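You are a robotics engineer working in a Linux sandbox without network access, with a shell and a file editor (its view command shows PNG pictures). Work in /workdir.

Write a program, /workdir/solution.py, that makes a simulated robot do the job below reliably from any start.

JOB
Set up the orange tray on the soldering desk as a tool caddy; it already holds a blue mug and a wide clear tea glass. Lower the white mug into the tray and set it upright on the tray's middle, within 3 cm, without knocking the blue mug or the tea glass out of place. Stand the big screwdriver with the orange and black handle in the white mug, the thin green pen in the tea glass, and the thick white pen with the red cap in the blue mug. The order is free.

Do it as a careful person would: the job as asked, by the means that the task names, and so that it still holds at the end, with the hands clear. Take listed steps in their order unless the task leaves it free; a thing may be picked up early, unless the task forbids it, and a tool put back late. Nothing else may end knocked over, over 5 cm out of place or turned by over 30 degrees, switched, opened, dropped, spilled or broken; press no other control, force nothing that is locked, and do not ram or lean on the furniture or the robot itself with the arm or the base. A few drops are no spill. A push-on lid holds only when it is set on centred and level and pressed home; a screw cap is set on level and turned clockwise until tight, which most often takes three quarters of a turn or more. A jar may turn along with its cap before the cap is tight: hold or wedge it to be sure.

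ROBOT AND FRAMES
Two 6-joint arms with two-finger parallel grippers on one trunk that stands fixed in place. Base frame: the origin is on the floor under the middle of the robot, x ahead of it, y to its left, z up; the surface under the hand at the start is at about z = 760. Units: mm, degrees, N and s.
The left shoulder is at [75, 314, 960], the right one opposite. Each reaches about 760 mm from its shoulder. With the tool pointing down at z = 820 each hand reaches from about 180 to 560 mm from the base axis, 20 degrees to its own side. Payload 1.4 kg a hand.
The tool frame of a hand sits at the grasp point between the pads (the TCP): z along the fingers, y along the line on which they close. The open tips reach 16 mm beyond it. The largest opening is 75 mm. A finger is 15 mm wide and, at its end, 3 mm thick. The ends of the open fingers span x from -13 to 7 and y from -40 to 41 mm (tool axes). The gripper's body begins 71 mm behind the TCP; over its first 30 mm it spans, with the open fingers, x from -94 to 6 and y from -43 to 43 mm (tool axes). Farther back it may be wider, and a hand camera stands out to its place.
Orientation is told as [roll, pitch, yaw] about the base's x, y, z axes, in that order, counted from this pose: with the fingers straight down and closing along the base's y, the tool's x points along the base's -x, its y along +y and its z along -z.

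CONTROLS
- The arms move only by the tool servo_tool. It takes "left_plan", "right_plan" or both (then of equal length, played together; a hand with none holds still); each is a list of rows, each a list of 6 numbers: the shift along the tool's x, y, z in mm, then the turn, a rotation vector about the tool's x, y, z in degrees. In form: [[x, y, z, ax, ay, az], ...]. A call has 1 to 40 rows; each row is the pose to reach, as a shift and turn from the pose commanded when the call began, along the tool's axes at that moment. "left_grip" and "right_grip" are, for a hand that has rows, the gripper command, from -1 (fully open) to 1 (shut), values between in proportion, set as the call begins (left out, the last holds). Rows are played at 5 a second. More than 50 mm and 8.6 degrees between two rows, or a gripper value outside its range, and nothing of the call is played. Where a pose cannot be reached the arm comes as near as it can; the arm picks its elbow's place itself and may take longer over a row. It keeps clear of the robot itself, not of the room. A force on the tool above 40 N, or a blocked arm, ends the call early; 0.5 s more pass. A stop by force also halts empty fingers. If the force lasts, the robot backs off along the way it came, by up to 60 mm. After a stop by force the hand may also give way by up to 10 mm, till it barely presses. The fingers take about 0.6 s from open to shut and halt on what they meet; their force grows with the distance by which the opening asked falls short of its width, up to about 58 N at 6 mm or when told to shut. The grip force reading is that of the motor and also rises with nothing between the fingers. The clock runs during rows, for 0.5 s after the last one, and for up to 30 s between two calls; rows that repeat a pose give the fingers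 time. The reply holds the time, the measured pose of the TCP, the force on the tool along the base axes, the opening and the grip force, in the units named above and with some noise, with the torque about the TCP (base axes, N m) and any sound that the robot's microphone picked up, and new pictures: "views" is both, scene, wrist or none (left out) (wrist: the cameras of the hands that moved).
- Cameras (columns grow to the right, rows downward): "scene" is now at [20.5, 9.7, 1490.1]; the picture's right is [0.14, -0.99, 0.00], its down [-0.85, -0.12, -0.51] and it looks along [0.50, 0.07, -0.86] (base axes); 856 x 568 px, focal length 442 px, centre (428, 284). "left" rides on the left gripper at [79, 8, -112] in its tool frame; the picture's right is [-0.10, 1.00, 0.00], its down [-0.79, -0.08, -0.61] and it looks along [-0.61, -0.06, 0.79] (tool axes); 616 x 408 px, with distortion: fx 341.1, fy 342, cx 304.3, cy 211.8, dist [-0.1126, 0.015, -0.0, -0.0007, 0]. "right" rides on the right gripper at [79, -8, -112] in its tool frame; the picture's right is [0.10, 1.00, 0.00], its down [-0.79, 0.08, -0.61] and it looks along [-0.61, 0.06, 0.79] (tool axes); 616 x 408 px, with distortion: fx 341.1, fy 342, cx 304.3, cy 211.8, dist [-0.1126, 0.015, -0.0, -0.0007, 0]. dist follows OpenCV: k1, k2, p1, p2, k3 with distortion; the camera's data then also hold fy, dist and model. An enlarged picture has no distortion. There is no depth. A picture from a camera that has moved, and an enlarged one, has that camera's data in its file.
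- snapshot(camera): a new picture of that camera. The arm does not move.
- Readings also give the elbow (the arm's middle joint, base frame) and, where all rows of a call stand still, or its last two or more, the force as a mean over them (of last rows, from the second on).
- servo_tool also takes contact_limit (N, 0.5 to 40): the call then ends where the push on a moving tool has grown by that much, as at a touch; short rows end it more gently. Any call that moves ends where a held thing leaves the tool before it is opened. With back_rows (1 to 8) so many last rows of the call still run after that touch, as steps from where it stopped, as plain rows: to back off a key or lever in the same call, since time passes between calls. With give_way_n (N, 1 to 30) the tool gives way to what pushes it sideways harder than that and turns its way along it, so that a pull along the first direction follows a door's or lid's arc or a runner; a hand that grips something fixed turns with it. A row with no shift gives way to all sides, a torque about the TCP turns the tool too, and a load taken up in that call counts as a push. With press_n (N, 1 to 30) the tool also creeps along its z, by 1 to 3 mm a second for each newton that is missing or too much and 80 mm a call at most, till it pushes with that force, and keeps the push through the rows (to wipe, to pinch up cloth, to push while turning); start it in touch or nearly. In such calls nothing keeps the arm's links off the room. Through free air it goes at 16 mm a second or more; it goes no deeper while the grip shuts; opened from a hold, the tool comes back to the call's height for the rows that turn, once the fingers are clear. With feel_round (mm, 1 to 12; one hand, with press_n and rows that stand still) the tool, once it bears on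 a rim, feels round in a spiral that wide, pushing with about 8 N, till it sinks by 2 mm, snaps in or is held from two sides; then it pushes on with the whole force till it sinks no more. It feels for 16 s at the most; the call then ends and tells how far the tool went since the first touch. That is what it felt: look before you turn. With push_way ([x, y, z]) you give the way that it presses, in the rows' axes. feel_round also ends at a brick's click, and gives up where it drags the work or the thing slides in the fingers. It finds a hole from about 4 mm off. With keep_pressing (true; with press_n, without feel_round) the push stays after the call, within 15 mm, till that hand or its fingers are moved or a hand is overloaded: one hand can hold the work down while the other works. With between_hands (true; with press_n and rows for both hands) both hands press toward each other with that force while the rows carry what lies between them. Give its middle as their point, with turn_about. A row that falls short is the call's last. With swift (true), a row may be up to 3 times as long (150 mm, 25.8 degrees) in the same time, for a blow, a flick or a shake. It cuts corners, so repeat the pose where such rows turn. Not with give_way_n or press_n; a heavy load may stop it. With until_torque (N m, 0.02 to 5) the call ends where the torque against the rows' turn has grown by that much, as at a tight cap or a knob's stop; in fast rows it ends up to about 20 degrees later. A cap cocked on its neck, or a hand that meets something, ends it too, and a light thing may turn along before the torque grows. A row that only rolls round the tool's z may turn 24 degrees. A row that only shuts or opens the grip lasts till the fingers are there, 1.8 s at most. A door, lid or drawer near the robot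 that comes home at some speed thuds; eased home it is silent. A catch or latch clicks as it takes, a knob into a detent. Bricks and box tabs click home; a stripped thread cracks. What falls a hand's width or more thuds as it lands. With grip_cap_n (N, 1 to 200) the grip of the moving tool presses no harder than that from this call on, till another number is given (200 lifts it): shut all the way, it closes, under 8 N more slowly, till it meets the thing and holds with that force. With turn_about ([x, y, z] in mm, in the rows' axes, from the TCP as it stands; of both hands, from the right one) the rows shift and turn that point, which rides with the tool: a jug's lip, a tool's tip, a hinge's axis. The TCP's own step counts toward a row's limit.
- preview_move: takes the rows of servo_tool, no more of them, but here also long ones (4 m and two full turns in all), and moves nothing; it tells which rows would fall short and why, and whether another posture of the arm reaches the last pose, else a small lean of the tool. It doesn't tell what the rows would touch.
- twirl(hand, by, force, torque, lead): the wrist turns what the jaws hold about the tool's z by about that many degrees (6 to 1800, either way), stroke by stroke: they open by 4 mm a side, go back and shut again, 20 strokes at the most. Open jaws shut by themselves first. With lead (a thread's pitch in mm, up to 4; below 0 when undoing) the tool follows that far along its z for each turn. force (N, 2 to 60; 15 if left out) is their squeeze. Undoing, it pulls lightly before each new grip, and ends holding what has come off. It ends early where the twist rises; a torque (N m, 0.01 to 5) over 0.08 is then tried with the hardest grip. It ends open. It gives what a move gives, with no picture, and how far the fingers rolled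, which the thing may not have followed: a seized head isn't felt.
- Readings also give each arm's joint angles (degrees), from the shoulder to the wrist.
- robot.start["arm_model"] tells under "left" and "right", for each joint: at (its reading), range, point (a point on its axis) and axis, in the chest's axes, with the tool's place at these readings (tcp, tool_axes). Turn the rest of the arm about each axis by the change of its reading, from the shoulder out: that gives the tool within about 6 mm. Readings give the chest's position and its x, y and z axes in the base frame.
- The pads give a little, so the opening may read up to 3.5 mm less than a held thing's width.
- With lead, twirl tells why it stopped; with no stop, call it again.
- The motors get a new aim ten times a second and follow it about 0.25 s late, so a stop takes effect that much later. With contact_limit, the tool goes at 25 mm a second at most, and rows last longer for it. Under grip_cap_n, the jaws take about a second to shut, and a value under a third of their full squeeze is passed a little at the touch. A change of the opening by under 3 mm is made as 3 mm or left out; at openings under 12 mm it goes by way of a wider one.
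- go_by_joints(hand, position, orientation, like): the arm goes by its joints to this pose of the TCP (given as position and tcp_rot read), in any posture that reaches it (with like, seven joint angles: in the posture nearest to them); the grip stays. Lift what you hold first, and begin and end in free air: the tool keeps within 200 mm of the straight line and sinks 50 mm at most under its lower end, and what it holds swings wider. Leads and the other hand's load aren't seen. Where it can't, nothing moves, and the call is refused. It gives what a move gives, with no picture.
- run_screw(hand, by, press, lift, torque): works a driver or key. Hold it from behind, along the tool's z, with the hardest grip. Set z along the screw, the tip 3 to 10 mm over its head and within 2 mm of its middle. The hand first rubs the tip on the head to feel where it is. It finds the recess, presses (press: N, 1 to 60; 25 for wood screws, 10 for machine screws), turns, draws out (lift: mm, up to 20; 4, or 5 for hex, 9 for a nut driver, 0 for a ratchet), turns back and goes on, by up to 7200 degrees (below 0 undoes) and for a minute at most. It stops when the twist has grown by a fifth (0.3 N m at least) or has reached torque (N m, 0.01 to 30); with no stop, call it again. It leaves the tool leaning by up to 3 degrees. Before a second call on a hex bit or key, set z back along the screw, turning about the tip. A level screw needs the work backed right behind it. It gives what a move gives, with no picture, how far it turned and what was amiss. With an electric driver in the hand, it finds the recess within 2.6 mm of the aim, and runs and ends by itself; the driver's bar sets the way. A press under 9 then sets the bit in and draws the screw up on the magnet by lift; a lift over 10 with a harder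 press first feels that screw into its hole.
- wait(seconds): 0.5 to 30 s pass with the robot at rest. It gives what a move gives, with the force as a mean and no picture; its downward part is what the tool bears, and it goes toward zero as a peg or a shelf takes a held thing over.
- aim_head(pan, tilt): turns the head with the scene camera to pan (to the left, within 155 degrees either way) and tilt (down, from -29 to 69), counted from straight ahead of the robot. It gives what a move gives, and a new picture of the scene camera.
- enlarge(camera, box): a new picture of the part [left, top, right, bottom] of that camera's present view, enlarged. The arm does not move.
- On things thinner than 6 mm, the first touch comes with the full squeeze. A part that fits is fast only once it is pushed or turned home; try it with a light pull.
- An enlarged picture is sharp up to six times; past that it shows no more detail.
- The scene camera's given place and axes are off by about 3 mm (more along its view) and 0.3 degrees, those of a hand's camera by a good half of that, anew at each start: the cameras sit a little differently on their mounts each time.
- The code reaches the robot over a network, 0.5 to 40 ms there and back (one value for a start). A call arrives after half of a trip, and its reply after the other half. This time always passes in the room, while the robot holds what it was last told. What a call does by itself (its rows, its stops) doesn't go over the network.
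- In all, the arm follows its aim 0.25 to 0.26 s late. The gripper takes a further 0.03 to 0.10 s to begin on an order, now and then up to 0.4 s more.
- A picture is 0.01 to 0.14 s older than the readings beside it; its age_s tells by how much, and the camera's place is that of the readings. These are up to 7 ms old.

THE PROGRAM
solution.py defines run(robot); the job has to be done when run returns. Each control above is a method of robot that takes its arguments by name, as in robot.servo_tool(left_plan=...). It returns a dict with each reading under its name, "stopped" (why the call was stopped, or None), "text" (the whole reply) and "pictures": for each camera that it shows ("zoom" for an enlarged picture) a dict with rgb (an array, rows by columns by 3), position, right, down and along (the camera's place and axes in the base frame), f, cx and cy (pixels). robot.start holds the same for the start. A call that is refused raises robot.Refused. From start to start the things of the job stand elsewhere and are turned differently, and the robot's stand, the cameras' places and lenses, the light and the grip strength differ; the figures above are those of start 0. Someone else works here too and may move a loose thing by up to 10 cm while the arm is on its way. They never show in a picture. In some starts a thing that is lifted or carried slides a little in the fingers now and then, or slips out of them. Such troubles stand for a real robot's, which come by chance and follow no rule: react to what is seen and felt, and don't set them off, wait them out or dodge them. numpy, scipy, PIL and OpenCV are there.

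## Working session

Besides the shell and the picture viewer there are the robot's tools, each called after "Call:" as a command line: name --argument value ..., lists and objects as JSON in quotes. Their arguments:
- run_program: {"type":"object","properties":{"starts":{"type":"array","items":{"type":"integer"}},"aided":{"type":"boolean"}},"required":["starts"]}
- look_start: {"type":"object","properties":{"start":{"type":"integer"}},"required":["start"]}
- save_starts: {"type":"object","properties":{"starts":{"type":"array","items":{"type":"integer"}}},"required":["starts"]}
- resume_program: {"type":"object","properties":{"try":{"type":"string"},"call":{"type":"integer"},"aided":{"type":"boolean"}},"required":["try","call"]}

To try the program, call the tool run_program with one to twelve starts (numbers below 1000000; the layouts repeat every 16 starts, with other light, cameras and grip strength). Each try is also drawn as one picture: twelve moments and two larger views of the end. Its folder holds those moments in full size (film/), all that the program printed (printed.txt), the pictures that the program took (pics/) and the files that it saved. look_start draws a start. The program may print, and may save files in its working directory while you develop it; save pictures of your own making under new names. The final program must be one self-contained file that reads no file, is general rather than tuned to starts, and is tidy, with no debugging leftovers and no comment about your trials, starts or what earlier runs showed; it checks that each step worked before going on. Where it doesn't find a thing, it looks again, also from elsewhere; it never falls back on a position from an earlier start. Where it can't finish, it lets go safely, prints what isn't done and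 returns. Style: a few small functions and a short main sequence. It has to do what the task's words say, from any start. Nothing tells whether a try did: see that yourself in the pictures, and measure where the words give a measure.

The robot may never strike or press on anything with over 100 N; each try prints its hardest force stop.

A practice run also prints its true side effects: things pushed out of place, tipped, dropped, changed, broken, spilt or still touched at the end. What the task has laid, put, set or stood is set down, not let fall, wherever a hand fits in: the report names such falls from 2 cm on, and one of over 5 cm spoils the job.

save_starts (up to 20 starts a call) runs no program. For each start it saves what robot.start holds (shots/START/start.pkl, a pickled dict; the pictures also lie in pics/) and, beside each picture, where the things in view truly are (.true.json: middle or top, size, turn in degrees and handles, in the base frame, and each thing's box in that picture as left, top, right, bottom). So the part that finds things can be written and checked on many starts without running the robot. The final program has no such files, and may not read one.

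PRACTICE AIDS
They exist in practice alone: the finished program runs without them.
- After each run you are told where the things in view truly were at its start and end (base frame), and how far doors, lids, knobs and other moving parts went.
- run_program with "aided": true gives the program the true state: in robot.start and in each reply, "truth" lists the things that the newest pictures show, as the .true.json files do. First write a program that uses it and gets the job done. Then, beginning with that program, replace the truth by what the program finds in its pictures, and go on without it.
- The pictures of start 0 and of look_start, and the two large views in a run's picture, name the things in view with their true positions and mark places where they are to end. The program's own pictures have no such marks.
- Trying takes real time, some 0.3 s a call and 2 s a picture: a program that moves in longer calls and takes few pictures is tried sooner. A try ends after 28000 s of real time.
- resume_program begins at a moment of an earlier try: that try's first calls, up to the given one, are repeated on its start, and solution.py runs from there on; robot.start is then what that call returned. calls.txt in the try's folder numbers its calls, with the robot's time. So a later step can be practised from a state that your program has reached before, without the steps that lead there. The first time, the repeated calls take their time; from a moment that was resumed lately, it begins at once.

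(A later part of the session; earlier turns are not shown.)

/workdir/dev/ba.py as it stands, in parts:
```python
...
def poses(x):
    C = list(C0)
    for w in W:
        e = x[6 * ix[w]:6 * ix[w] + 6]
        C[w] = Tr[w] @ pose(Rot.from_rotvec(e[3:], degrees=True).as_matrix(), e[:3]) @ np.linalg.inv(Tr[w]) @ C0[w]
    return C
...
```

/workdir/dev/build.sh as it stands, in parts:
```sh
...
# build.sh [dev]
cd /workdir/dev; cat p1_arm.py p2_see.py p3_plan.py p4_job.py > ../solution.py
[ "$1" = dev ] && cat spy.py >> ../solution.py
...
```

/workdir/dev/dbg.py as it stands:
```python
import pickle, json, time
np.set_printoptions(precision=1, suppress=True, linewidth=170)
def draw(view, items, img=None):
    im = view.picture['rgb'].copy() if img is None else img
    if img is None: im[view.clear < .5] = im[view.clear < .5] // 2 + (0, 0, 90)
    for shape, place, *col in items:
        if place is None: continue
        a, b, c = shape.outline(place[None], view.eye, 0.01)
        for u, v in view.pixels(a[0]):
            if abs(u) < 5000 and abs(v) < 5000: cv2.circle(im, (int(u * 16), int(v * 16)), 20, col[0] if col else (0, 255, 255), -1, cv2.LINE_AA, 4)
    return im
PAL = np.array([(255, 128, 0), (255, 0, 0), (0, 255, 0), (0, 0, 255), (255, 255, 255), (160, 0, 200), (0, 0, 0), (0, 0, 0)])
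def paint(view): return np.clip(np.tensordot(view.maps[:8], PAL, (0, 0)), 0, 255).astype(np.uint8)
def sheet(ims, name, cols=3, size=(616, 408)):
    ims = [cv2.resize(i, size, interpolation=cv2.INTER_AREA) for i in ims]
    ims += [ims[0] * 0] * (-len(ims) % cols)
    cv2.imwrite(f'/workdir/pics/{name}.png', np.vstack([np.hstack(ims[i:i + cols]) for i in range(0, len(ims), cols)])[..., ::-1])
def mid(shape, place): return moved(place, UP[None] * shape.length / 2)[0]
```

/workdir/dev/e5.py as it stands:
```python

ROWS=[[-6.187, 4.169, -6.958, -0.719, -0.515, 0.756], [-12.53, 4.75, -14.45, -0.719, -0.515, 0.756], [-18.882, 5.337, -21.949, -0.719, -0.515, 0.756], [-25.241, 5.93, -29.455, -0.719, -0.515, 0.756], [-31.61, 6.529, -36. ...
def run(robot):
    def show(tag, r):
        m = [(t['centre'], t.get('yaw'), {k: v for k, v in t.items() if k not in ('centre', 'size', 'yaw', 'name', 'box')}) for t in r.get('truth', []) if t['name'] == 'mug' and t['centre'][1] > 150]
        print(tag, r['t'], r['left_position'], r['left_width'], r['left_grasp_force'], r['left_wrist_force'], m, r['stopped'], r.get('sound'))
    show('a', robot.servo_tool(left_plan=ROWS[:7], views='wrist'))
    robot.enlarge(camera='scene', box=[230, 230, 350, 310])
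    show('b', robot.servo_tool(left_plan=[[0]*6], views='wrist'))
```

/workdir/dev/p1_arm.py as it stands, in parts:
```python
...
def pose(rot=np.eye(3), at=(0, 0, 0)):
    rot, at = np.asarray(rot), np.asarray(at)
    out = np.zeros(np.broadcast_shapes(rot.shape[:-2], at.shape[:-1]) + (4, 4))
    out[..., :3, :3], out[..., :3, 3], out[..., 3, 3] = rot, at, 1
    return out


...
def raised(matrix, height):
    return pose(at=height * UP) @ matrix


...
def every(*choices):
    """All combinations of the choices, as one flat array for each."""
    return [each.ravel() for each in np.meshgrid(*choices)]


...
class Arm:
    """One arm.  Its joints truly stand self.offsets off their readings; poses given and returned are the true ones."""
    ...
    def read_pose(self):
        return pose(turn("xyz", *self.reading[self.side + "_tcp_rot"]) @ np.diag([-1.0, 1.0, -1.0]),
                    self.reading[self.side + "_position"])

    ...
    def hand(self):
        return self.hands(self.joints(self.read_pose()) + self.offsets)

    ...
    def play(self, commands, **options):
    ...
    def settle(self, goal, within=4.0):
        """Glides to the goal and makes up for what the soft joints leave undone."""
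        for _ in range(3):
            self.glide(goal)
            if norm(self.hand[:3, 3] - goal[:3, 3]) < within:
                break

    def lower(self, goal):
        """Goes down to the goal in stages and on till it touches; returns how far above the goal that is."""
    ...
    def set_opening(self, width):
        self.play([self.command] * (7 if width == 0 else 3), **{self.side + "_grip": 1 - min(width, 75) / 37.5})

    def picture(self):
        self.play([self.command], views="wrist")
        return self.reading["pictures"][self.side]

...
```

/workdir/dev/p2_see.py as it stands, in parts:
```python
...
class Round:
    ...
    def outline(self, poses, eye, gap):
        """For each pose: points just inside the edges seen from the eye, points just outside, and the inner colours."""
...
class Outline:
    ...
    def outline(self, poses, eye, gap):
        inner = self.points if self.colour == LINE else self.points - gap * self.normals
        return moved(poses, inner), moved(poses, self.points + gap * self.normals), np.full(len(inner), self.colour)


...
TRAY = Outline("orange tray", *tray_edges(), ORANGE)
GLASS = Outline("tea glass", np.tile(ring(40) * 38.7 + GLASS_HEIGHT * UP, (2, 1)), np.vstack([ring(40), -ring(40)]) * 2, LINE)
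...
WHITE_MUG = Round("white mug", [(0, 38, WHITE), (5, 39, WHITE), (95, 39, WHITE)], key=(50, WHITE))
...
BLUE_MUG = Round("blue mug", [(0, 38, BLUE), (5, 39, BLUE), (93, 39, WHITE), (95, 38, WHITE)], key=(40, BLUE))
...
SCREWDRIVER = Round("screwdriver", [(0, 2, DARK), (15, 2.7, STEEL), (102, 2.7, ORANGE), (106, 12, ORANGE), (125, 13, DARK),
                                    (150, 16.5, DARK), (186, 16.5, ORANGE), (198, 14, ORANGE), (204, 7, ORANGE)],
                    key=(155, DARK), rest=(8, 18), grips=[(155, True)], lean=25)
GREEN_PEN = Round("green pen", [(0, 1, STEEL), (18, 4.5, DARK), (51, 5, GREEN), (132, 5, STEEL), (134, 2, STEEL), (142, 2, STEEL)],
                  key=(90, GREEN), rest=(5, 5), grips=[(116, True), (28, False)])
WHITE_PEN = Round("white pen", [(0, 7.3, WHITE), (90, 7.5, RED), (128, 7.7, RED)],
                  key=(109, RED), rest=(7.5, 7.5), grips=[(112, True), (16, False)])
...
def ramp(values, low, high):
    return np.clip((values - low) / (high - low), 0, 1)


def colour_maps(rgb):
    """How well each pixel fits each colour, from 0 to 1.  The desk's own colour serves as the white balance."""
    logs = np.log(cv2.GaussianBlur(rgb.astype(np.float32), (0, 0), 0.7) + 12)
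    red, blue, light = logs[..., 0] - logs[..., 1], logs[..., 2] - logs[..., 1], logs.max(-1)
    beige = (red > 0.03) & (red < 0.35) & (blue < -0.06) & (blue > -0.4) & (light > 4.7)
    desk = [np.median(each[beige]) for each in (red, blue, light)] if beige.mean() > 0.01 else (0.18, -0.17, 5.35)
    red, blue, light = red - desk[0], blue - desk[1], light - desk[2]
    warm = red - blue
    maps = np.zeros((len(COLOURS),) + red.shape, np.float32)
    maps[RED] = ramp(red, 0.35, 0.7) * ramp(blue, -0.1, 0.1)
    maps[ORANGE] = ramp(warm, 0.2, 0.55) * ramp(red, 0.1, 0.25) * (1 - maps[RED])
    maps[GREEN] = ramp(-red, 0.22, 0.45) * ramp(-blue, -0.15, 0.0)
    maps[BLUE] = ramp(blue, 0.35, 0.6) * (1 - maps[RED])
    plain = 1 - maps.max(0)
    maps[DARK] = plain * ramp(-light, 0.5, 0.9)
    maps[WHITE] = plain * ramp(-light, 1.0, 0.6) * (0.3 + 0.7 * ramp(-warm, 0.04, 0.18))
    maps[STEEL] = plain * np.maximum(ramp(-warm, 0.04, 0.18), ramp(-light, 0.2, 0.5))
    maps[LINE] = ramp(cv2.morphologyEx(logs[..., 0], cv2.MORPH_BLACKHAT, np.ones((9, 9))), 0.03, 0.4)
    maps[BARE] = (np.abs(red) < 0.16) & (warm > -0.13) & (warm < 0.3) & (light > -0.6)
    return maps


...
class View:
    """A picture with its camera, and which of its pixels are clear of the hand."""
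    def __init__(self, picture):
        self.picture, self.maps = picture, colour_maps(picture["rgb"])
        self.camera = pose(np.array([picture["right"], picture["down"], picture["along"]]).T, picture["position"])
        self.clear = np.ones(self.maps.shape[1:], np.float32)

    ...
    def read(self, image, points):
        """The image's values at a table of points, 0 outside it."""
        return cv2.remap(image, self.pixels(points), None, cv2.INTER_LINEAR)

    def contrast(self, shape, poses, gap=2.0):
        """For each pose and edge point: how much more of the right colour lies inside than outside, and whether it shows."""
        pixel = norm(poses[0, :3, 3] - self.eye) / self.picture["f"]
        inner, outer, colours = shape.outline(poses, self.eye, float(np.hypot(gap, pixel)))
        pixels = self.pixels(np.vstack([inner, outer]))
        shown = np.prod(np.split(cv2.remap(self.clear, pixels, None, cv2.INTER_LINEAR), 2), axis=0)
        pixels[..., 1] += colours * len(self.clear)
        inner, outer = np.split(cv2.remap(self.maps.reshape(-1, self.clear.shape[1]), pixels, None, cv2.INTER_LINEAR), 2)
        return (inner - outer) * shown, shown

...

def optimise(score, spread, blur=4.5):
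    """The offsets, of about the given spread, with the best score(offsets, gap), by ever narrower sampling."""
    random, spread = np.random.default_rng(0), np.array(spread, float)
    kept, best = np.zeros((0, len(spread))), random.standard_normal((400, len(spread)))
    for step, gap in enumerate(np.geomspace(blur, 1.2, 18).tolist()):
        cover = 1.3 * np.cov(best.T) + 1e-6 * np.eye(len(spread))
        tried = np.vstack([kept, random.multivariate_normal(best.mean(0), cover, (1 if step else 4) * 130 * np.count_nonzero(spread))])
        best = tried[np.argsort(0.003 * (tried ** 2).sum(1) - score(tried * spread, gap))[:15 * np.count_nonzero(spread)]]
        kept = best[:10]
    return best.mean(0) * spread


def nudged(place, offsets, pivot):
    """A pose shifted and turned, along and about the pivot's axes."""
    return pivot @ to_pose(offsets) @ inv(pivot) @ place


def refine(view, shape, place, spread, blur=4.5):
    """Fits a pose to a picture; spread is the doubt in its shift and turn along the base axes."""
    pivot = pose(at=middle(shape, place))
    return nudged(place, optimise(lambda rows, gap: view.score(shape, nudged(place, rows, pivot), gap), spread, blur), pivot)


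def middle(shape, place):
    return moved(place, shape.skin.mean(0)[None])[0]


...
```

Call:
resume_program --try "008_start1" --call 20 --aided true

```text
start 1: the program ran to its end; ended at 40 s after 3 calls; force stops 0; side effects: mug is still touched; picture: runs/010_start1/film.png
truly, at the start (base frame, mm): mug middle [467.0, 335.0, 807.0], turned 0.0 degrees; dispatch tray top [545.0, 1.0, 763.0], turned -90.0 degrees; pen middle [456.0, -200.0, 765.0], turned 147.0 degrees; tea glass middle [554.0, -98.0, 809.0], turned -90.0 degrees; cross screwdriver middle [638.0, -306.0, 775.0], turned -74.0 degrees; flux pen middle [459.0, -358.0, 767.0], turned -64.0 degrees; mug middle [563.0, 98.0, 810.0], turned 0.0 degrees; cracked ballast board middle [500.0, -550.0, 772.0], turned -90.0 degrees; solder spool reel middle [695.0, 225.0, 800.0], turned to 0.0 degrees (shut 0.0, open 360.0); brass wool pot middle [695.0, 350.0, 769.0], turned -90.0 degrees; solder spool middle [695.0, 235.0, 790.0], turned -90.0 degrees; dispatch tray middle [545.0, 1.0, 790.0], turned -90.0 degrees; flat rechargeable cell middle [690.0, -530.0, 785.0], turned -90.0 degrees; desk spares drawer middle [538.0, -600.0, 659.0], slid to 0.0 (shut 0.0, open 312.0); white projector lens shutter middle [792.0, -446.0, 815.0], slid to 0.0 (shut 0.0, open 66.0); pry stick middle [794.0, 146.0, 763.0], turned -75.0 degrees
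truly, at the end (base frame, mm): mug middle [455.0, 314.0, 853.0], turned -13.0 degrees; dispatch tray top [545.0, 1.0, 763.0], turned -90.0 degrees; pen middle [456.0, -200.0, 765.0], turned 147.0 degrees; tea glass middle [554.0, -98.0, 809.0], turned -90.0 degrees; cross screwdriver middle [638.0, -306.0, 775.0], turned -74.0 degrees; flux pen middle [459.0, -358.0, 767.0], turned -64.0 degrees; mug middle [563.0, 98.0, 810.0], turned 0.0 degrees; solder spool reel middle [695.0, 225.0, 800.0], turned to 0.0 degrees (shut 0.0, open 360.0); brass wool pot middle [695.0, 350.0, 769.0], turned -90.0 degrees; solder spool middle [695.0, 235.0, 790.0], turned -90.0 degrees; dispatch tray middle [545.0, 1.0, 790.0], turned -90.0 degrees; cracked ballast board middle [500.0, -550.0, 772.0], turned -90.0 degrees; new lamp module middle [500.0, -700.0, 790.0], turned -90.0 degrees; pry stick middle [794.0, 146.0, 763.0], turned -75.0 degrees; air conditioner remote battery lid middle [716.0, 0.0, 793.0], turned to -0.0 degrees (shut 0.0, open 105.0)
truly, parts that move: solder spool reel turns from 0 (shut) to 360 (open) degrees: 0 at the start, 0 to 0 on the way, 0 at the end; desk spares drawer slides from 0 (shut) to 312 (open) mm: 0 at the start, 0 to 0 on the way, 0 at the end; white projector lens shutter slides from 0 (shut) to 66 (open) mm: 0 at the start, 0 to 0 on the way, 0 at the end; air conditioner remote battery lid turns from 0 (shut) to 105 (open) degrees: -0 at the start, -0 to -0 on the way, -0 at the end
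a 39.2 [413.4, 301.2, 893.2] 7.5 54.2 [4.2, 1.0, -5.6] [([455.0, 314.0, 853.0], -13.0, {'tilt': 5, 'foot_top_z': [800.0, 905.0], 'handles': [[507.0, 303.0, 857.0]]})] None None
b 40.0 [413.4, 301.0, 893.2] 7.5 53.8 [0.1, 0.3, -5.3] [([455.0, 314.0, 853.0], -13.0, {'tilt': 5, 'foot_top_z': [800.0, 906.0], 'handles': [[507.0, 303.0, 857.0]]})] None None
```

View /workdir/pics/a.jpg

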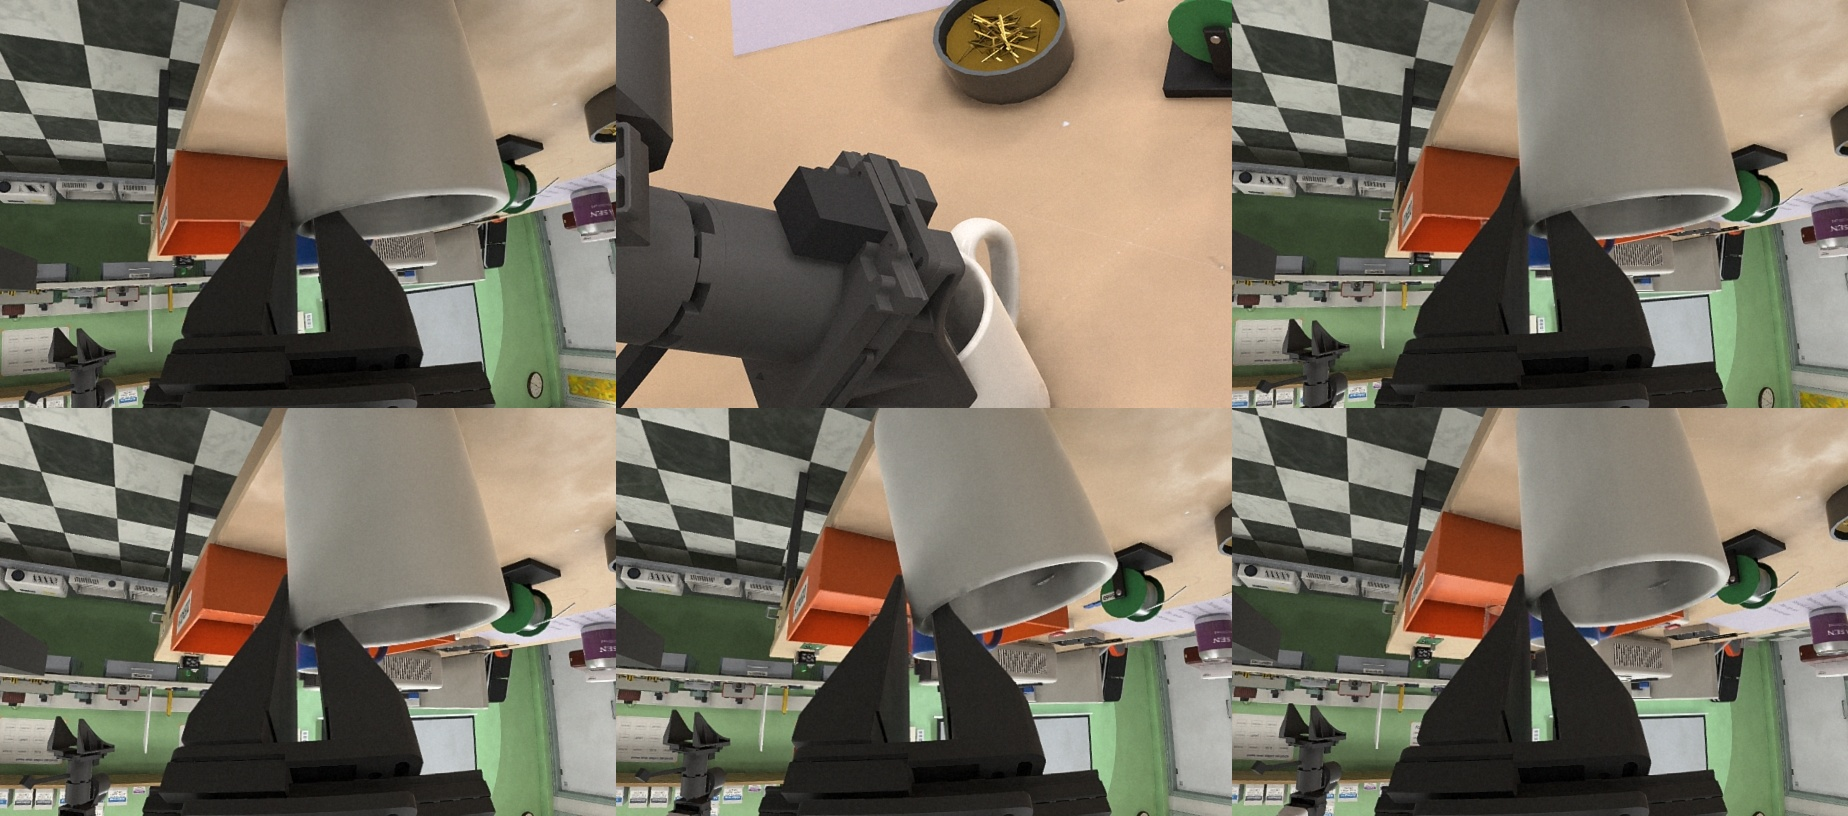

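```bash
cd /workdir/dev; python - <<'E'
import pickle
LOG,C=pickle.load(open('../runs/008_start1/log.pkl','rb'))
rows=LOG[20][1]['left_plan']
open('e5.py','w').write(f'''
ROWS={rows}
def run(robot):
    a = Arm(robot, 'left')
    def show(tag, r):
        m = [(t['centre'], t.get('yaw'), t.get('tilt')) for t in r.get('truth', []) if t['name'] == 'mug' and t['centre'][1] > 150]
        print(tag, r['t'], r['left_position'], r['left_width'], r['left_grasp_force'], r['left_wrist_force'], m, r['stopped'], r.get('sound'))
    r = robot.servo_tool(left_plan=ROWS, views='wrist'); show('a', r)
    if r['stopped']: return
    a.reading = r; a.command = a.read_pose(); w = r['left_width']
    for k in range(120):
        try: a.play([raised(a.command, (-8 if k % 6 < 3 else 8))])
        except Setback as e: show(k, a.reading); return
        if abs(a.opening - w) > .15 or a.reading['left_grasp_force'] < 45: show(k, a.reading)
        w = a.opening
    a.picture(); show('end', a.reading)
''')
E
cat p1_arm.py e5.py > ../solution.py; python -c "exec(open('/workdir/solution.py').read())"
```

```text
(no output)
```

Call:
resume_program --try "008_start1" --call 20 --aided true

```text
start 1: the program ran to its end; ended at 128 s after 122 calls; force stops 0; side effects: mug is still touched; picture: runs/011_start1/film.png
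truly, at the start (base frame, mm): mug middle [467.0, 335.0, 807.0], turned 0.0 degrees; dispatch tray top [545.0, 1.0, 763.0], turned -90.0 degrees; pen middle [456.0, -200.0, 765.0], turned 147.0 degrees; tea glass middle [554.0, -98.0, 809.0], turned -90.0 degrees; cross screwdriver middle [638.0, -306.0, 775.0], turned -74.0 degrees; flux pen middle [459.0, -358.0, 767.0], turned -64.0 degrees; mug middle [563.0, 98.0, 810.0], turned 0.0 degrees; cracked ballast board middle [500.0, -550.0, 772.0], turned -90.0 degrees; solder spool reel middle [695.0, 225.0, 800.0], turned to 0.0 degrees (shut 0.0, open 360.0); brass wool pot middle [695.0, 350.0, 769.0], turned -90.0 degrees; solder spool middle [695.0, 235.0, 790.0], turned -90.0 degrees; dispatch tray middle [545.0, 1.0, 790.0], turned -90.0 degrees; flat rechargeable cell middle [690.0, -530.0, 785.0], turned -90.0 degrees; desk spares drawer middle [538.0, -600.0, 659.0], slid to 0.0 (shut 0.0, open 312.0); white projector lens shutter middle [792.0, -446.0, 815.0], slid to 0.0 (shut 0.0, open 66.0); pry stick middle [794.0, 146.0, 763.0], turned -75.0 degrees
truly, at the end (base frame, mm): mug middle [458.0, 316.0, 903.0], turned -13.0 degrees; dispatch tray top [545.0, 1.0, 763.0], turned -90.0 degrees; pen middle [456.0, -200.0, 765.0], turned 147.0 degrees; tea glass middle [554.0, -98.0, 809.0], turned -90.0 degrees; cross screwdriver middle [638.0, -306.0, 775.0], turned -74.0 degrees; flux pen middle [459.0, -358.0, 767.0], turned -64.0 degrees; mug middle [563.0, 98.0, 810.0], turned 0.0 degrees; solder spool reel middle [695.0, 225.0, 800.0], turned to 0.0 degrees (shut 0.0, open 360.0); brass wool pot middle [695.0, 350.0, 769.0], turned -90.0 degrees; solder spool middle [695.0, 235.0, 790.0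], turned -90.0 degrees; cracked ballast board middle [500.0, -550.0, 772.0], turned -90.0 degrees; dispatch tray middle [545.0, 1.0, 790.0], turned -90.0 degrees; new lamp module middle [500.0, -700.0, 790.0], turned -90.0 degrees; pry stick middle [794.0, 146.0, 763.0], turned -75.0 degrees
truly, parts that move: solder spool reel turns from 0 (shut) to 360 (open) degrees: 0 at the start, 0 to 0 on the way, 0 at the end; desk spares drawer slides from 0 (shut) to 312 (open) mm: 0 at the start, 0 to 0 on the way, 0 at the end; white projector lens shutter slides from 0 (shut) to 66 (open) mm: 0 at the start, 0 to 0 on the way, 0 at the end; air conditioner remote battery lid turns from 0 (shut) to 105 (open) degrees: -0 at the start, -0 to -0 on the way, -0 at the end
a 40.2 [416.9, 301.9, 943.0] 7.5 54.2 [1.2, -0.1, -5.8] [([458.0, 315.0, 902.0], -13.0, 5)] None None
end 127.8 [417.1, 302.2, 943.2] 7.5 54.0 [-0.5, -1.4, -4.8] [([458.0, 316.0, 903.0], -13.0, 5)] None None
```

```bash
cd /workdir/dev; cat > e5.py <<'E'

def run(robot):
    a = Arm(robot, 'left')
    def show(tag):
        r = a.reading
        if 'truth' not in r or not r['pictures']: a.picture()
        m = [(t['centre'], t.get('yaw'), t.get('tilt')) for t in a.reading.get('truth', []) if t['name'] == 'mug' and t['centre'][1] > 150]
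        print(tag, r['t'], r['left_position'], r['left_width'], r['left_grasp_force'], r['left_wrist_force'], m, r['stopped'], r.get('sound'))
    home = a.hand
    for k in range(16):
        w = a.opening; ev = False
        try:
            for j in range(3):
                a.play([raised(a.command, h) for h in (10, 20, 30)])
                if abs(a.opening - w) > .15 or a.reading['left_grasp_force'] < 45: show((k, j, 'event')); ev = True
                w = a.opening
        except Setback as e:
            show((k, 'lost')); a.picture(); show('after'); return
        h = a.lower(raised(home, 18 if ev else 3))
        if k < 2: print(a.reading['text'].split('t: ')[0], a.reading['text'].split('head pan')[1][:300])
        z = a.hand[2, 3]
        a.set_opening(25); a.settle(home); a.set_opening(0)
        print(k, round(h, 1), round(z, 1), a.opening, end=' | ')
    show('end')
E
cat p1_arm.py e5.py > ../solution.py; python -c "exec(open('/workdir/solution.py').read())"
```

```text
(no output)
```

Call:
resume_program --try "008_start1" --call 20 --aided true

```text
start 1: the program ran to its end; ended at 70 s after 26 calls; force stops 0; side effects: mug broken; mug was dropped, not set down; mug was let fall 6083 cm into its place; picture: runs/012_start1/film.png
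truly, at the start (base frame, mm): mug middle [467.0, 335.0, 807.0], turned 0.0 degrees; dispatch tray top [545.0, 1.0, 763.0], turned -90.0 degrees; pen middle [456.0, -200.0, 765.0], turned 147.0 degrees; tea glass middle [554.0, -98.0, 809.0], turned -90.0 degrees; cross screwdriver middle [638.0, -306.0, 775.0], turned -74.0 degrees; flux pen middle [459.0, -358.0, 767.0], turned -64.0 degrees; mug middle [563.0, 98.0, 810.0], turned 0.0 degrees; cracked ballast board middle [500.0, -550.0, 772.0], turned -90.0 degrees; solder spool reel middle [695.0, 225.0, 800.0], turned to 0.0 degrees (shut 0.0, open 360.0); brass wool pot middle [695.0, 350.0, 769.0], turned -90.0 degrees; solder spool middle [695.0, 235.0, 790.0], turned -90.0 degrees; dispatch tray middle [545.0, 1.0, 790.0], turned -90.0 degrees; flat rechargeable cell middle [690.0, -530.0, 785.0], turned -90.0 degrees; desk spares drawer middle [538.0, -600.0, 659.0], slid to 0.0 (shut 0.0, open 312.0); white projector lens shutter middle [792.0, -446.0, 815.0], slid to 0.0 (shut 0.0, open 66.0); pry stick middle [794.0, 146.0, 763.0], turned -75.0 degrees
truly, at the end (base frame, mm): dispatch tray top [545.0, 1.0, 763.0], turned -90.0 degrees; pen middle [456.0, -200.0, 765.0], turned 147.0 degrees; tea glass middle [554.0, -98.0, 809.0], turned -90.0 degrees; cross screwdriver middle [638.0, -306.0, 775.0], turned -74.0 degrees; flux pen middle [459.0, -358.0, 767.0], turned -64.0 degrees; mug middle [563.0, 98.0, 810.0], turned 0.0 degrees; solder spool reel middle [695.0, 225.0, 800.0], turned to 0.0 degrees (shut 0.0, open 360.0); brass wool pot middle [695.0, 350.0, 769.0], turned -90.0 degrees; solder spool middle [695.0, 235.0, 790.0], turned -90.0 degrees; dispatch tray middle [545.0, 1.0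, 790.0], turned -90.0 degrees; cracked ballast board middle [500.0, -550.0, 772.0], turned -90.0 degrees; new lamp module middle [500.0, -700.0, 790.0], turned -90.0 degrees; pry stick middle [794.0, 146.0, 763.0], turned -75.0 degrees; air conditioner remote battery lid middle [716.0, 0.0, 793.0], turned to -0.0 degrees (shut 0.0, open 105.0)
truly, parts that move: solder spool reel turns from 0 (shut) to 360 (open) degrees: 0 at the start, 0 to 0 on the way, 0 at the end; desk spares drawer slides from 0 (shut) to 312 (open) mm: 0 at the start, 0 to 0 on the way, 0 at the end; white projector lens shutter slides from 0 (shut) to 66 (open) mm: 0 at the start, 0 to 0 on the way, 0 at the end; air conditioner remote battery lid turns from 0 (shut) to 105 (open) degrees: -0 at the start, -0 to -0 on the way, -0 at the end; soldering iron power switch turns from -7 (shut) to 7 (open) degrees: -7 at the start, -7 to -7 on the way, -7 at the end
 , tilt: [0.0, 54.9]
0 -0.6 846.9 6.8 |  , tilt: [0.0, 54.9]
1 -2.3 845.2 7.1 | (2, 'lost') 69.2 [419.3, 299.1, 897.5] 0.0 41.1 [0.7, -0.1, -1.7] [([407.0, 287.0, 813.0], -12.0, 20)] stopped in row 1 (left hand): the held thing left the tool; the commanded pose is now the measured one None
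after 70.0 [418.8, 298.7, 897.2] 0.0 41.3 [-0.6, 0.4, 0.3] [] None None
```

```bash
cd /workdir; ls runs/008_start1/pics runs/012_start1/pics | grep png; cat runs/012_start1/calls.txt | tail -12; python - <<'E'
import pickle,cv2,glob,numpy as np
LOG,C=pickle.load(open('runs/008_start1/log.pkl','rb'))
r=LOG[-1][2]; print({k:v for k,v in r.items() if k in('sound','heard','sounds')}); print([ (t['name'],t.get('centre'),t.get('tilt')) for t in r.get('truth',[])][:8]); print(r['text'][-500:])
f=sorted(glob.glob('runs/012_start1/pics/*.png'))[-3:]+sorted(glob.glob('runs/012_start1/film/*.png'))[-3:]; print(f)
ims=[cv2.resize(cv2.imread(x),(616,408)) for x in f]; ims+=[ims[0]*0]*(6-len(ims))
cv2.imwrite('/workdir/pics/a.jpg',np.vstack([np.hstack(ims[:3]),np.hstack(ims[3:6])]))
E
```

```text
000_left.png
000_right.png
000_scene.png
007_scene.png
008_zoom.png
009_zoom.png
010_zoom.png
013_left.png
017_left.png
019_left.png
057_left.png
058_left.png
35 56.3 s servo_tool
36 57.5 s servo_tool
37 58.6 s servo_tool
38 61.5 s servo_tool
39 62.8 s servo_tool
40 63.6 s servo_tool
41 64.5 s servo_tool
42 66.6 s servo_tool
43 67.7 s servo_tool
44 68.8 s servo_tool
45 69.2 s servo_tool
46 70.0 s servo_tool
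{'heard': 'crash'}
[('mug', [7357.0, -80508.0, -60026.0], 141), ('dispatch tray', None, None), ('pen', [456.0, -200.0, 765.0], 0), ('tea glass', [554.0, -98.0, 809.0], 0), ('cross screwdriver', [638.0, -306.0, 775.0], 0), ('flux pen', [459.0, -358.0, 767.0], 37), ('mug', [563.0, 98.0, 810.0], 0), ('solder spool reel', [695.0, 225.0, 800.0], None)]
e: [0.5, -0.3, 0.5]
right_torque: [-0.01, 0.0, 0.02]
right_width: 75.0
right_grasp_force: 0.1
right_joint angles: [-60.0, 14.3, 0.0, 92.1, 73.1, 90.1, -9.9]
right_elbow: [103.3, -374.0, 1215.9]
left joints allow a turn about the tool's z of: [40.0, -200.0]
chest position: [-0.1, -0.1, 959.8]
chest axes: [[1.0, 0.0, 0.0], [0.0, 1.0, 0.0], [0.0, 0.0, 1.0]]
head pan, tilt: [0.0, 54.9]
heard: crash
stopped in row 9 (left hand): the held thing left the tool; the commanded pose is now the measured one
['runs/012_start1/pics/057_left.png', 'runs/012_start1/pics/058_left.png', 'runs/012_start1/film/09_70s.png', 'runs/012_start1/film/10_70s.png', 'runs/012_start1/film/11_70s.png']
```

View /workdir/pics/a.jpg

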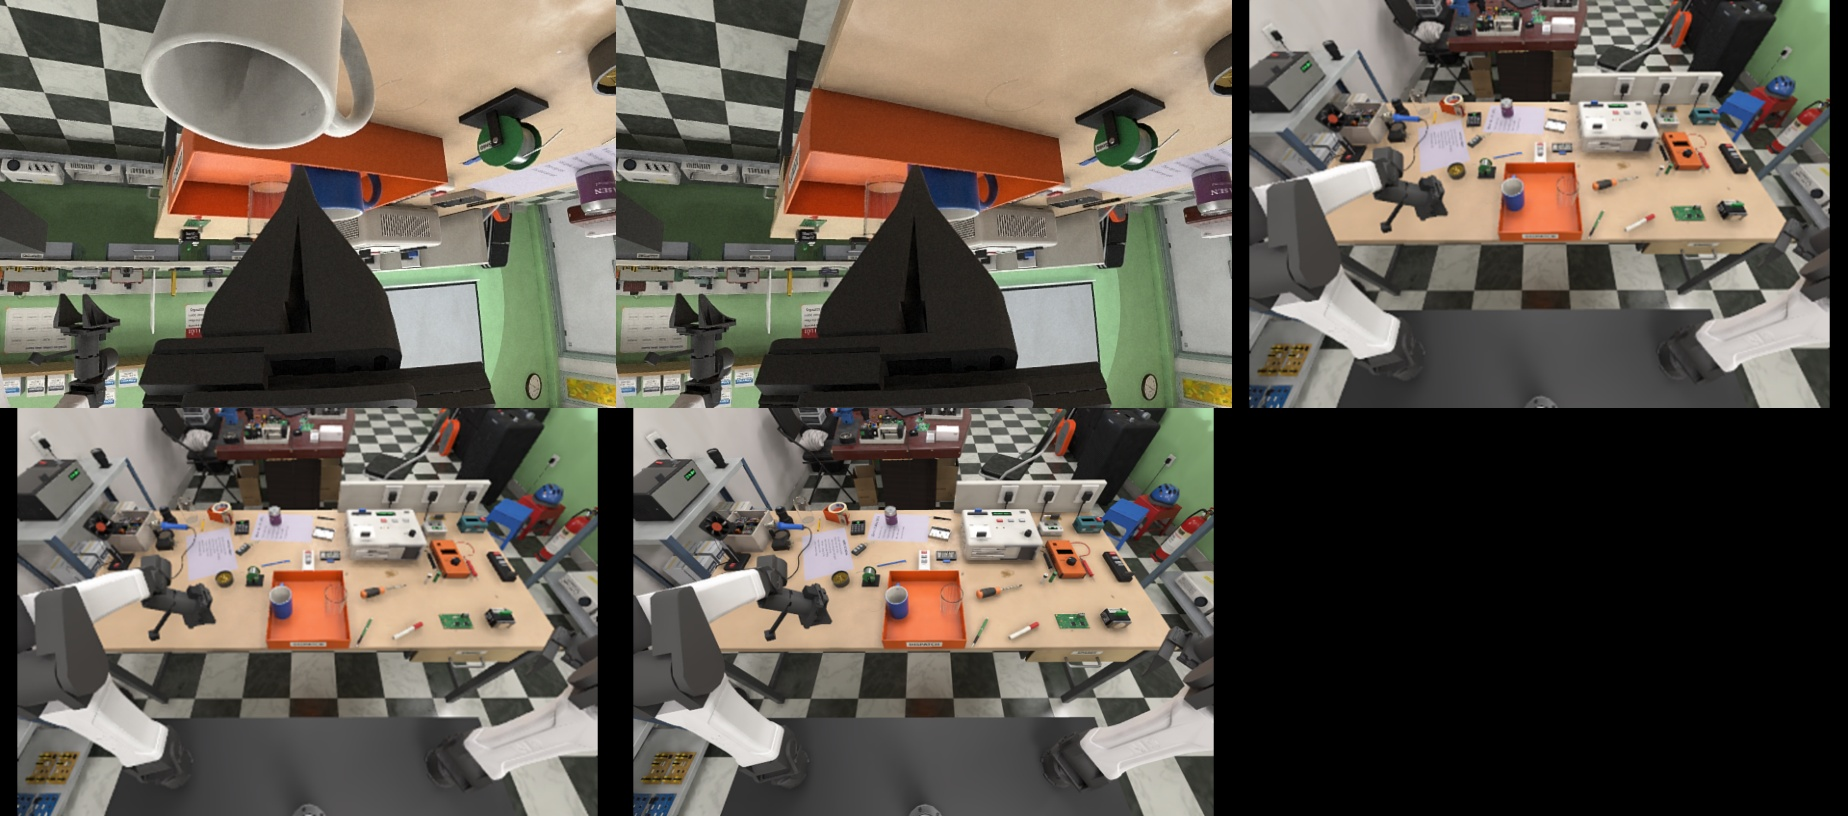

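```bash
cd /workdir/dev
python - <<'E'
s=open('p2_see.py').read()
s=s.replace('''def colour_maps(rgb):
    """How well each pixel fits each colour, from 0 to 1.  The desk's own colour serves as the white balance."""
    logs = np.log(cv2.GaussianBlur(rgb.astype(np.float32), (0, 0), 0.7) + 12)
''','''def colour_maps(logs):
    """How well each pixel fits each colour, from 0 to 1.  The desk's own colour serves as the white balance."""
''')
s=s.replace('''        self.picture, self.maps = picture, colour_maps(picture["rgb"])
''','''        logs = np.log(cv2.GaussianBlur(picture["rgb"].astype(np.float32), (0, 0), 0.8) + 12)
        self.picture, self.maps = picture, colour_maps(logs)
        self.tints = logs @ np.float32([[0, 2, 0], [1, -2, -2], [0, 0, 2]])
''')
i=s.index("    def contrast("); j=s.index("def optimise")
s=s[:i]+'''    def contrast(self, shape, poses, gap):
        """For each pose and edge point: how much more of the right colour lies inside than outside,
        how much the two sides differ at all, and whether the point shows."""
        pixel = norm(poses[0, :3, 3] - self.eye) / self.picture["f"]
        inner, outer, colours = shape.outline(poses, self.eye, float(np.hypot(gap, pixel)))
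        pixels = self.pixels(np.vstack([inner, outer]))
        sides = lambda image: np.split(cv2.remap(image, pixels, None, cv2.INTER_LINEAR), 2)
        shown, step = np.multiply(*sides(self.clear)), np.subtract(*sides(self.tints))
        step = ramp(np.sqrt(np.einsum("ijk,ijk->ij", step, step)), 0.04, 0.25)
        pixels[..., 1] += colours * len(self.clear)
        return np.subtract(*sides(self.maps.reshape(-1, self.clear.shape[1]))) * shown, step * shown, shown

    def score(self, shape, poses, gap=2.0):
        colour, step, shown = self.contrast(shape, poses, gap)
        return (0.65 * colour + 0.35 * step).sum(1) / (0.5 * shown.sum(1) + 0.5 * shown.shape[1])

    def match(self, shape, place):
        """The mean contrast in colour over the part of the outline that shows."""
        colour, _, shown = self.contrast(shape, place[None], 2.0)
        return colour.sum() / max(shown.sum(), 0.15 * shown.size)


'''+s[j:]
open('p2_see.py','w').write(s)
E
cat >> dbg.py <<'E'
SH={s.name:s for s in (TRAY,GLASS,BLUE_MUG,WHITE_MUG,SCREWDRIVER,GREEN_PEN,WHITE_PEN)}
def unpack(d):
    p=dict(d['picture']); p['rgb']=cv2.imdecode(p['rgb'],1); v=View(p); v.camera=d['camera']
    v.clear=np.unpackbits(d['clear'])[:v.clear.size].reshape(v.clear.shape).astype(np.float32); return v
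def cases(run,kind=None):
    import glob
    for f in sorted(glob.glob(f'/workdir/runs/{run}/log.pkl')):
        try: C=pickle.load(open(f,'rb'))[1]
        except Exception: continue
        if not isinstance(C,list): continue
        for c in C:
            if kind in (None,c['kind']): c['run']=f.split('/')[-2]; yield c
def grey(m): return np.repeat((m*255).astype(np.uint8)[...,None],3,2)
E
cat > t10.py <<'E'
for f in ('p1_arm.py','p2_see.py','dbg.py'): exec(open(f).read())
ims=[]
for c in cases('00[78]*','sight'):
    v=unpack(c['views'][0]); sh=SH[c['shape']]; t0=time.time()
    seen=refine(v,sh,c['before'],(7,7,6,0,0,0),14)
    print(c['run'],c['n'],middle(sh,c['before'])-middle(sh,seen),v.match(sh,seen),v.score(sh,seen[None]),time.time()-t0)
    ims+= [draw(v,[(sh,seen)]),grey(v.maps[WHITE])]
sheet(ims[2:],'a',2)
E
export OPENBLAS_NUM_THREADS=1; python t10.py
```

```text
007_start1 13 [-11.9   0.2  -6.2] 0.3071924 [0.3] 0.1319890022277832
007_start1 16 [-0.7  2.3  1.3] 0.2935591 [0.3] 0.11735129356384277
008_start1 13 [-6.6  7.2  4.5] 0.21022783 [0.3] 0.1163177490234375
008_start1 15 [ -6.4 -11.8  -1.9] 0.45449406 [0.4] 0.11711740493774414
```

View /workdir/pics/a.png

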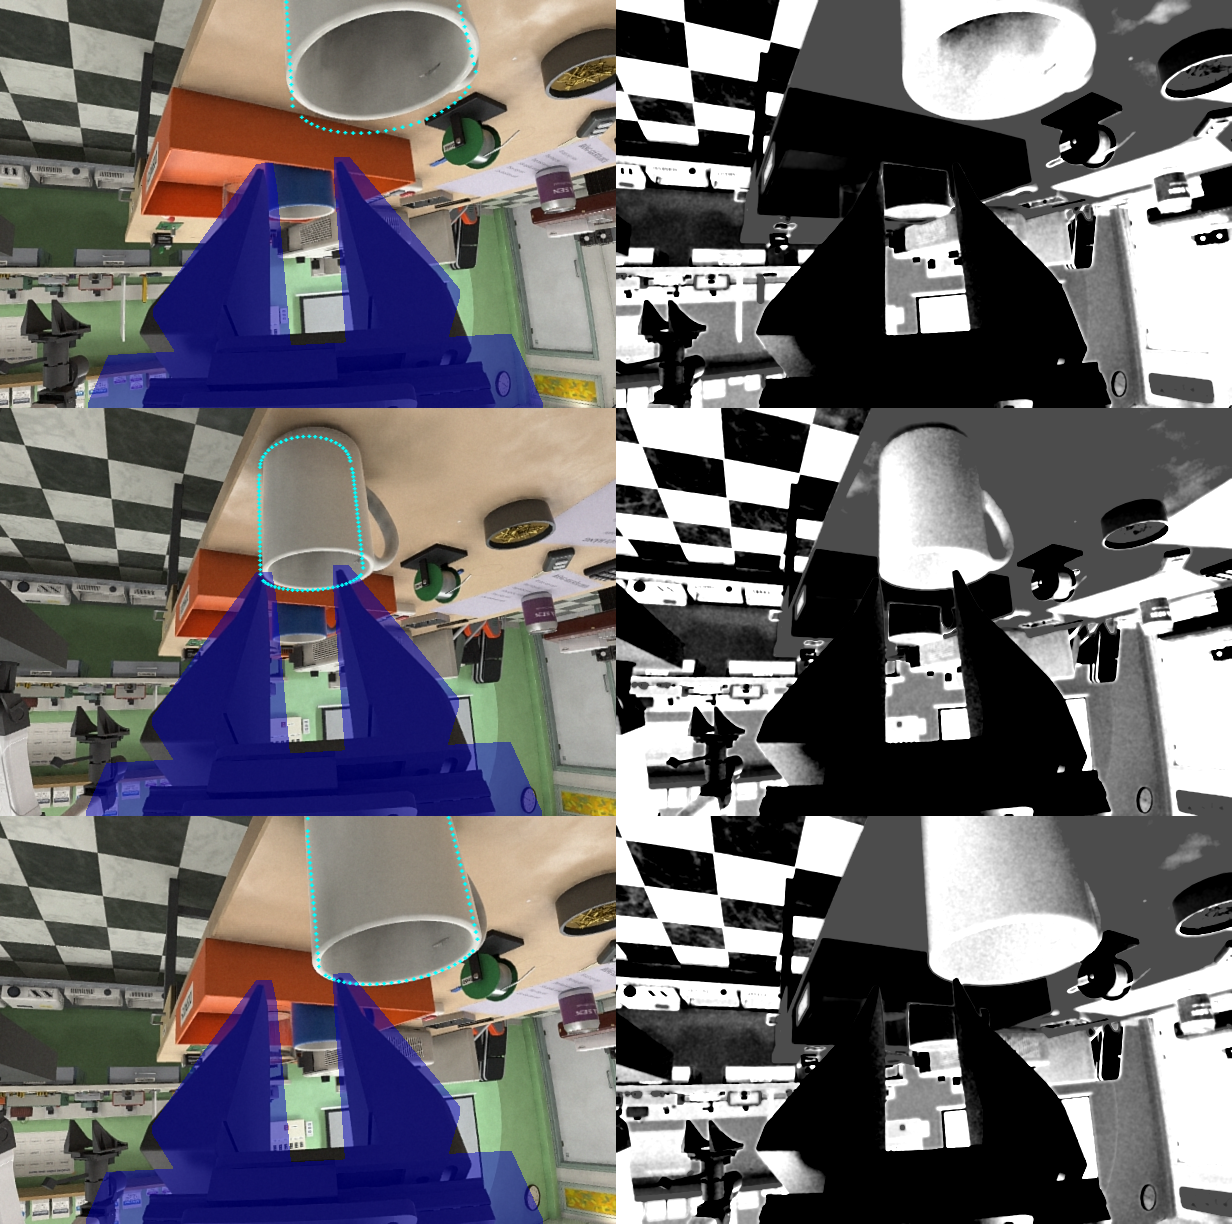

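```bash
cd /workdir/dev; cat > t10.py <<'E'
for f in ('p1_arm.py','p2_see.py','dbg.py'): exec(open(f).read())
ims=[]
for c in cases('00[78]*','sight'):
    v=unpack(c['views'][0]); sh=SH[c['shape']]; t0=time.time()
    d=np.stack(every(*[np.arange(-24,25,1.5)]*3),-1)
    P=pose(at=d)@c['before']
    sc=np.concatenate([v.score(sh,p,1.5) for p in np.array_split(P,12)])
    k=np.argsort(-sc)[:3]; print(c['run'],c['n'],d[k].tolist(),sc[k].round(3).tolist())
    seen=refine(v,sh,c['before'],(7,7,6,0,0,0),14); print('   cem',(seen-c['before'])[:3,3],'%.3f'%v.score(sh,seen[None],1.5)[0])
    col,st,shn=v.contrast(sh,P[k[:1]],1.5)
    ims+= [draw(v,[(sh,P[k[0]])])]
sheet(ims,'a',2)
E
export OPENBLAS_NUM_THREADS=1; python t10.py
```

```text
007_start1 13 [[7.5, 6.0, 1.5], [6.0, 7.5, 3.0], [6.0, 7.5, 1.5]] [0.47699999809265137, 0.47699999809265137, 0.46799999475479126]
   cem [11.9 -0.2  6.2] 0.316
007_start1 16 [[-3.0, 3.0, -4.5], [-4.5, 4.5, -4.5], [-3.0, 3.0, -6.0]] [0.4749999940395355, 0.47200000286102295, 0.46799999475479126]
   cem [ 0.7 -2.3 -1.3] 0.269
008_start1 13 [[4.5, 7.5, 0.0], [6.0, 6.0, -1.5], [6.0, 4.5, -1.5]] [0.5720000267028809, 0.546999990940094, 0.5460000038146973]
   cem [ 6.6 -7.2 -4.5] 0.201
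008_start1 15 [[0.0, 21.0, 6.0], [3.0, 15.0, 4.5], [1.5, 18.0, 4.5]] [0.5040000081062317, 0.5019999742507935, 0.5009999871253967]
   cem [ 6.4 11.8  1.9] 0.390
```

```bash
cd /workdir/dev; python - <<'E'
s=open('p2_see.py').read()
i=s.index("def optimise"); j=s.index("def nudged")
s=s[:i]+'''def optimise(score, spread, blur=4.5):
    """The offsets, of about the given spread, with the best score(offsets, gap), by ever narrower sampling."""
    random, spread, count = np.random.default_rng(0), np.array(spread, float), np.count_nonzero(spread)
    best = np.zeros((30, len(spread)))
    for noise in np.geomspace(1.4, 0.03, 22):
        pairs = best[random.integers(len(best), size=(3, 110 * count))]
        tried = np.vstack([best, pairs[0] + 0.6 * (pairs[1] - pairs[2]) + noise * random.standard_normal(pairs[0].shape) * (spread > 0)])
        best = tried[np.argsort(0.003 * (tried ** 2).sum(1) - score(tried * spread, max(blur * noise * 0.7, 1.3)))[:10 * count]]
    return best.mean(0) * spread


'''+s[j:]
open('p2_see.py','w').write(s)
s=open('t10.py').read()
s=s.replace("ims+= [draw(v,[(sh,P[k[0]])])]","ims+= [draw(v,[(sh,seen)])]").replace("; print('   cem'","; print('   cem',round(time.time()-t0,2)").replace("    seen=","    t0=time.time(); seen=")
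open('t10.py','w').write(s)
E
export OPENBLAS_NUM_THREADS=1; python t10.py
```

```text
007_start1 13 [[7.5, 6.0, 1.5], [6.0, 7.5, 3.0], [6.0, 7.5, 1.5]] [0.47699999809265137, 0.47699999809265137, 0.46799999475479126]
   cem 0.11 [7.  7.  2.5] 0.486
007_start1 16 [[-3.0, 3.0, -4.5], [-4.5, 4.5, -4.5], [-3.0, 3.0, -6.0]] [0.4749999940395355, 0.47200000286102295, 0.46799999475479126]
   cem 0.11 [-3.7  3.6 -4.6] 0.485
008_start1 13 [[4.5, 7.5, 0.0], [6.0, 6.0, -1.5], [6.0, 4.5, -1.5]] [0.5720000267028809, 0.546999990940094, 0.5460000038146973]
   cem 0.1 [ 5.   6.9 -0.5] 0.581
008_start1 15 [[0.0, 21.0, 6.0], [3.0, 15.0, 4.5], [1.5, 18.0, 4.5]] [0.5040000081062317, 0.5019999742507935, 0.5009999871253967]
   cem 0.11 [ 2.5 15.8  4.4] 0.507
```

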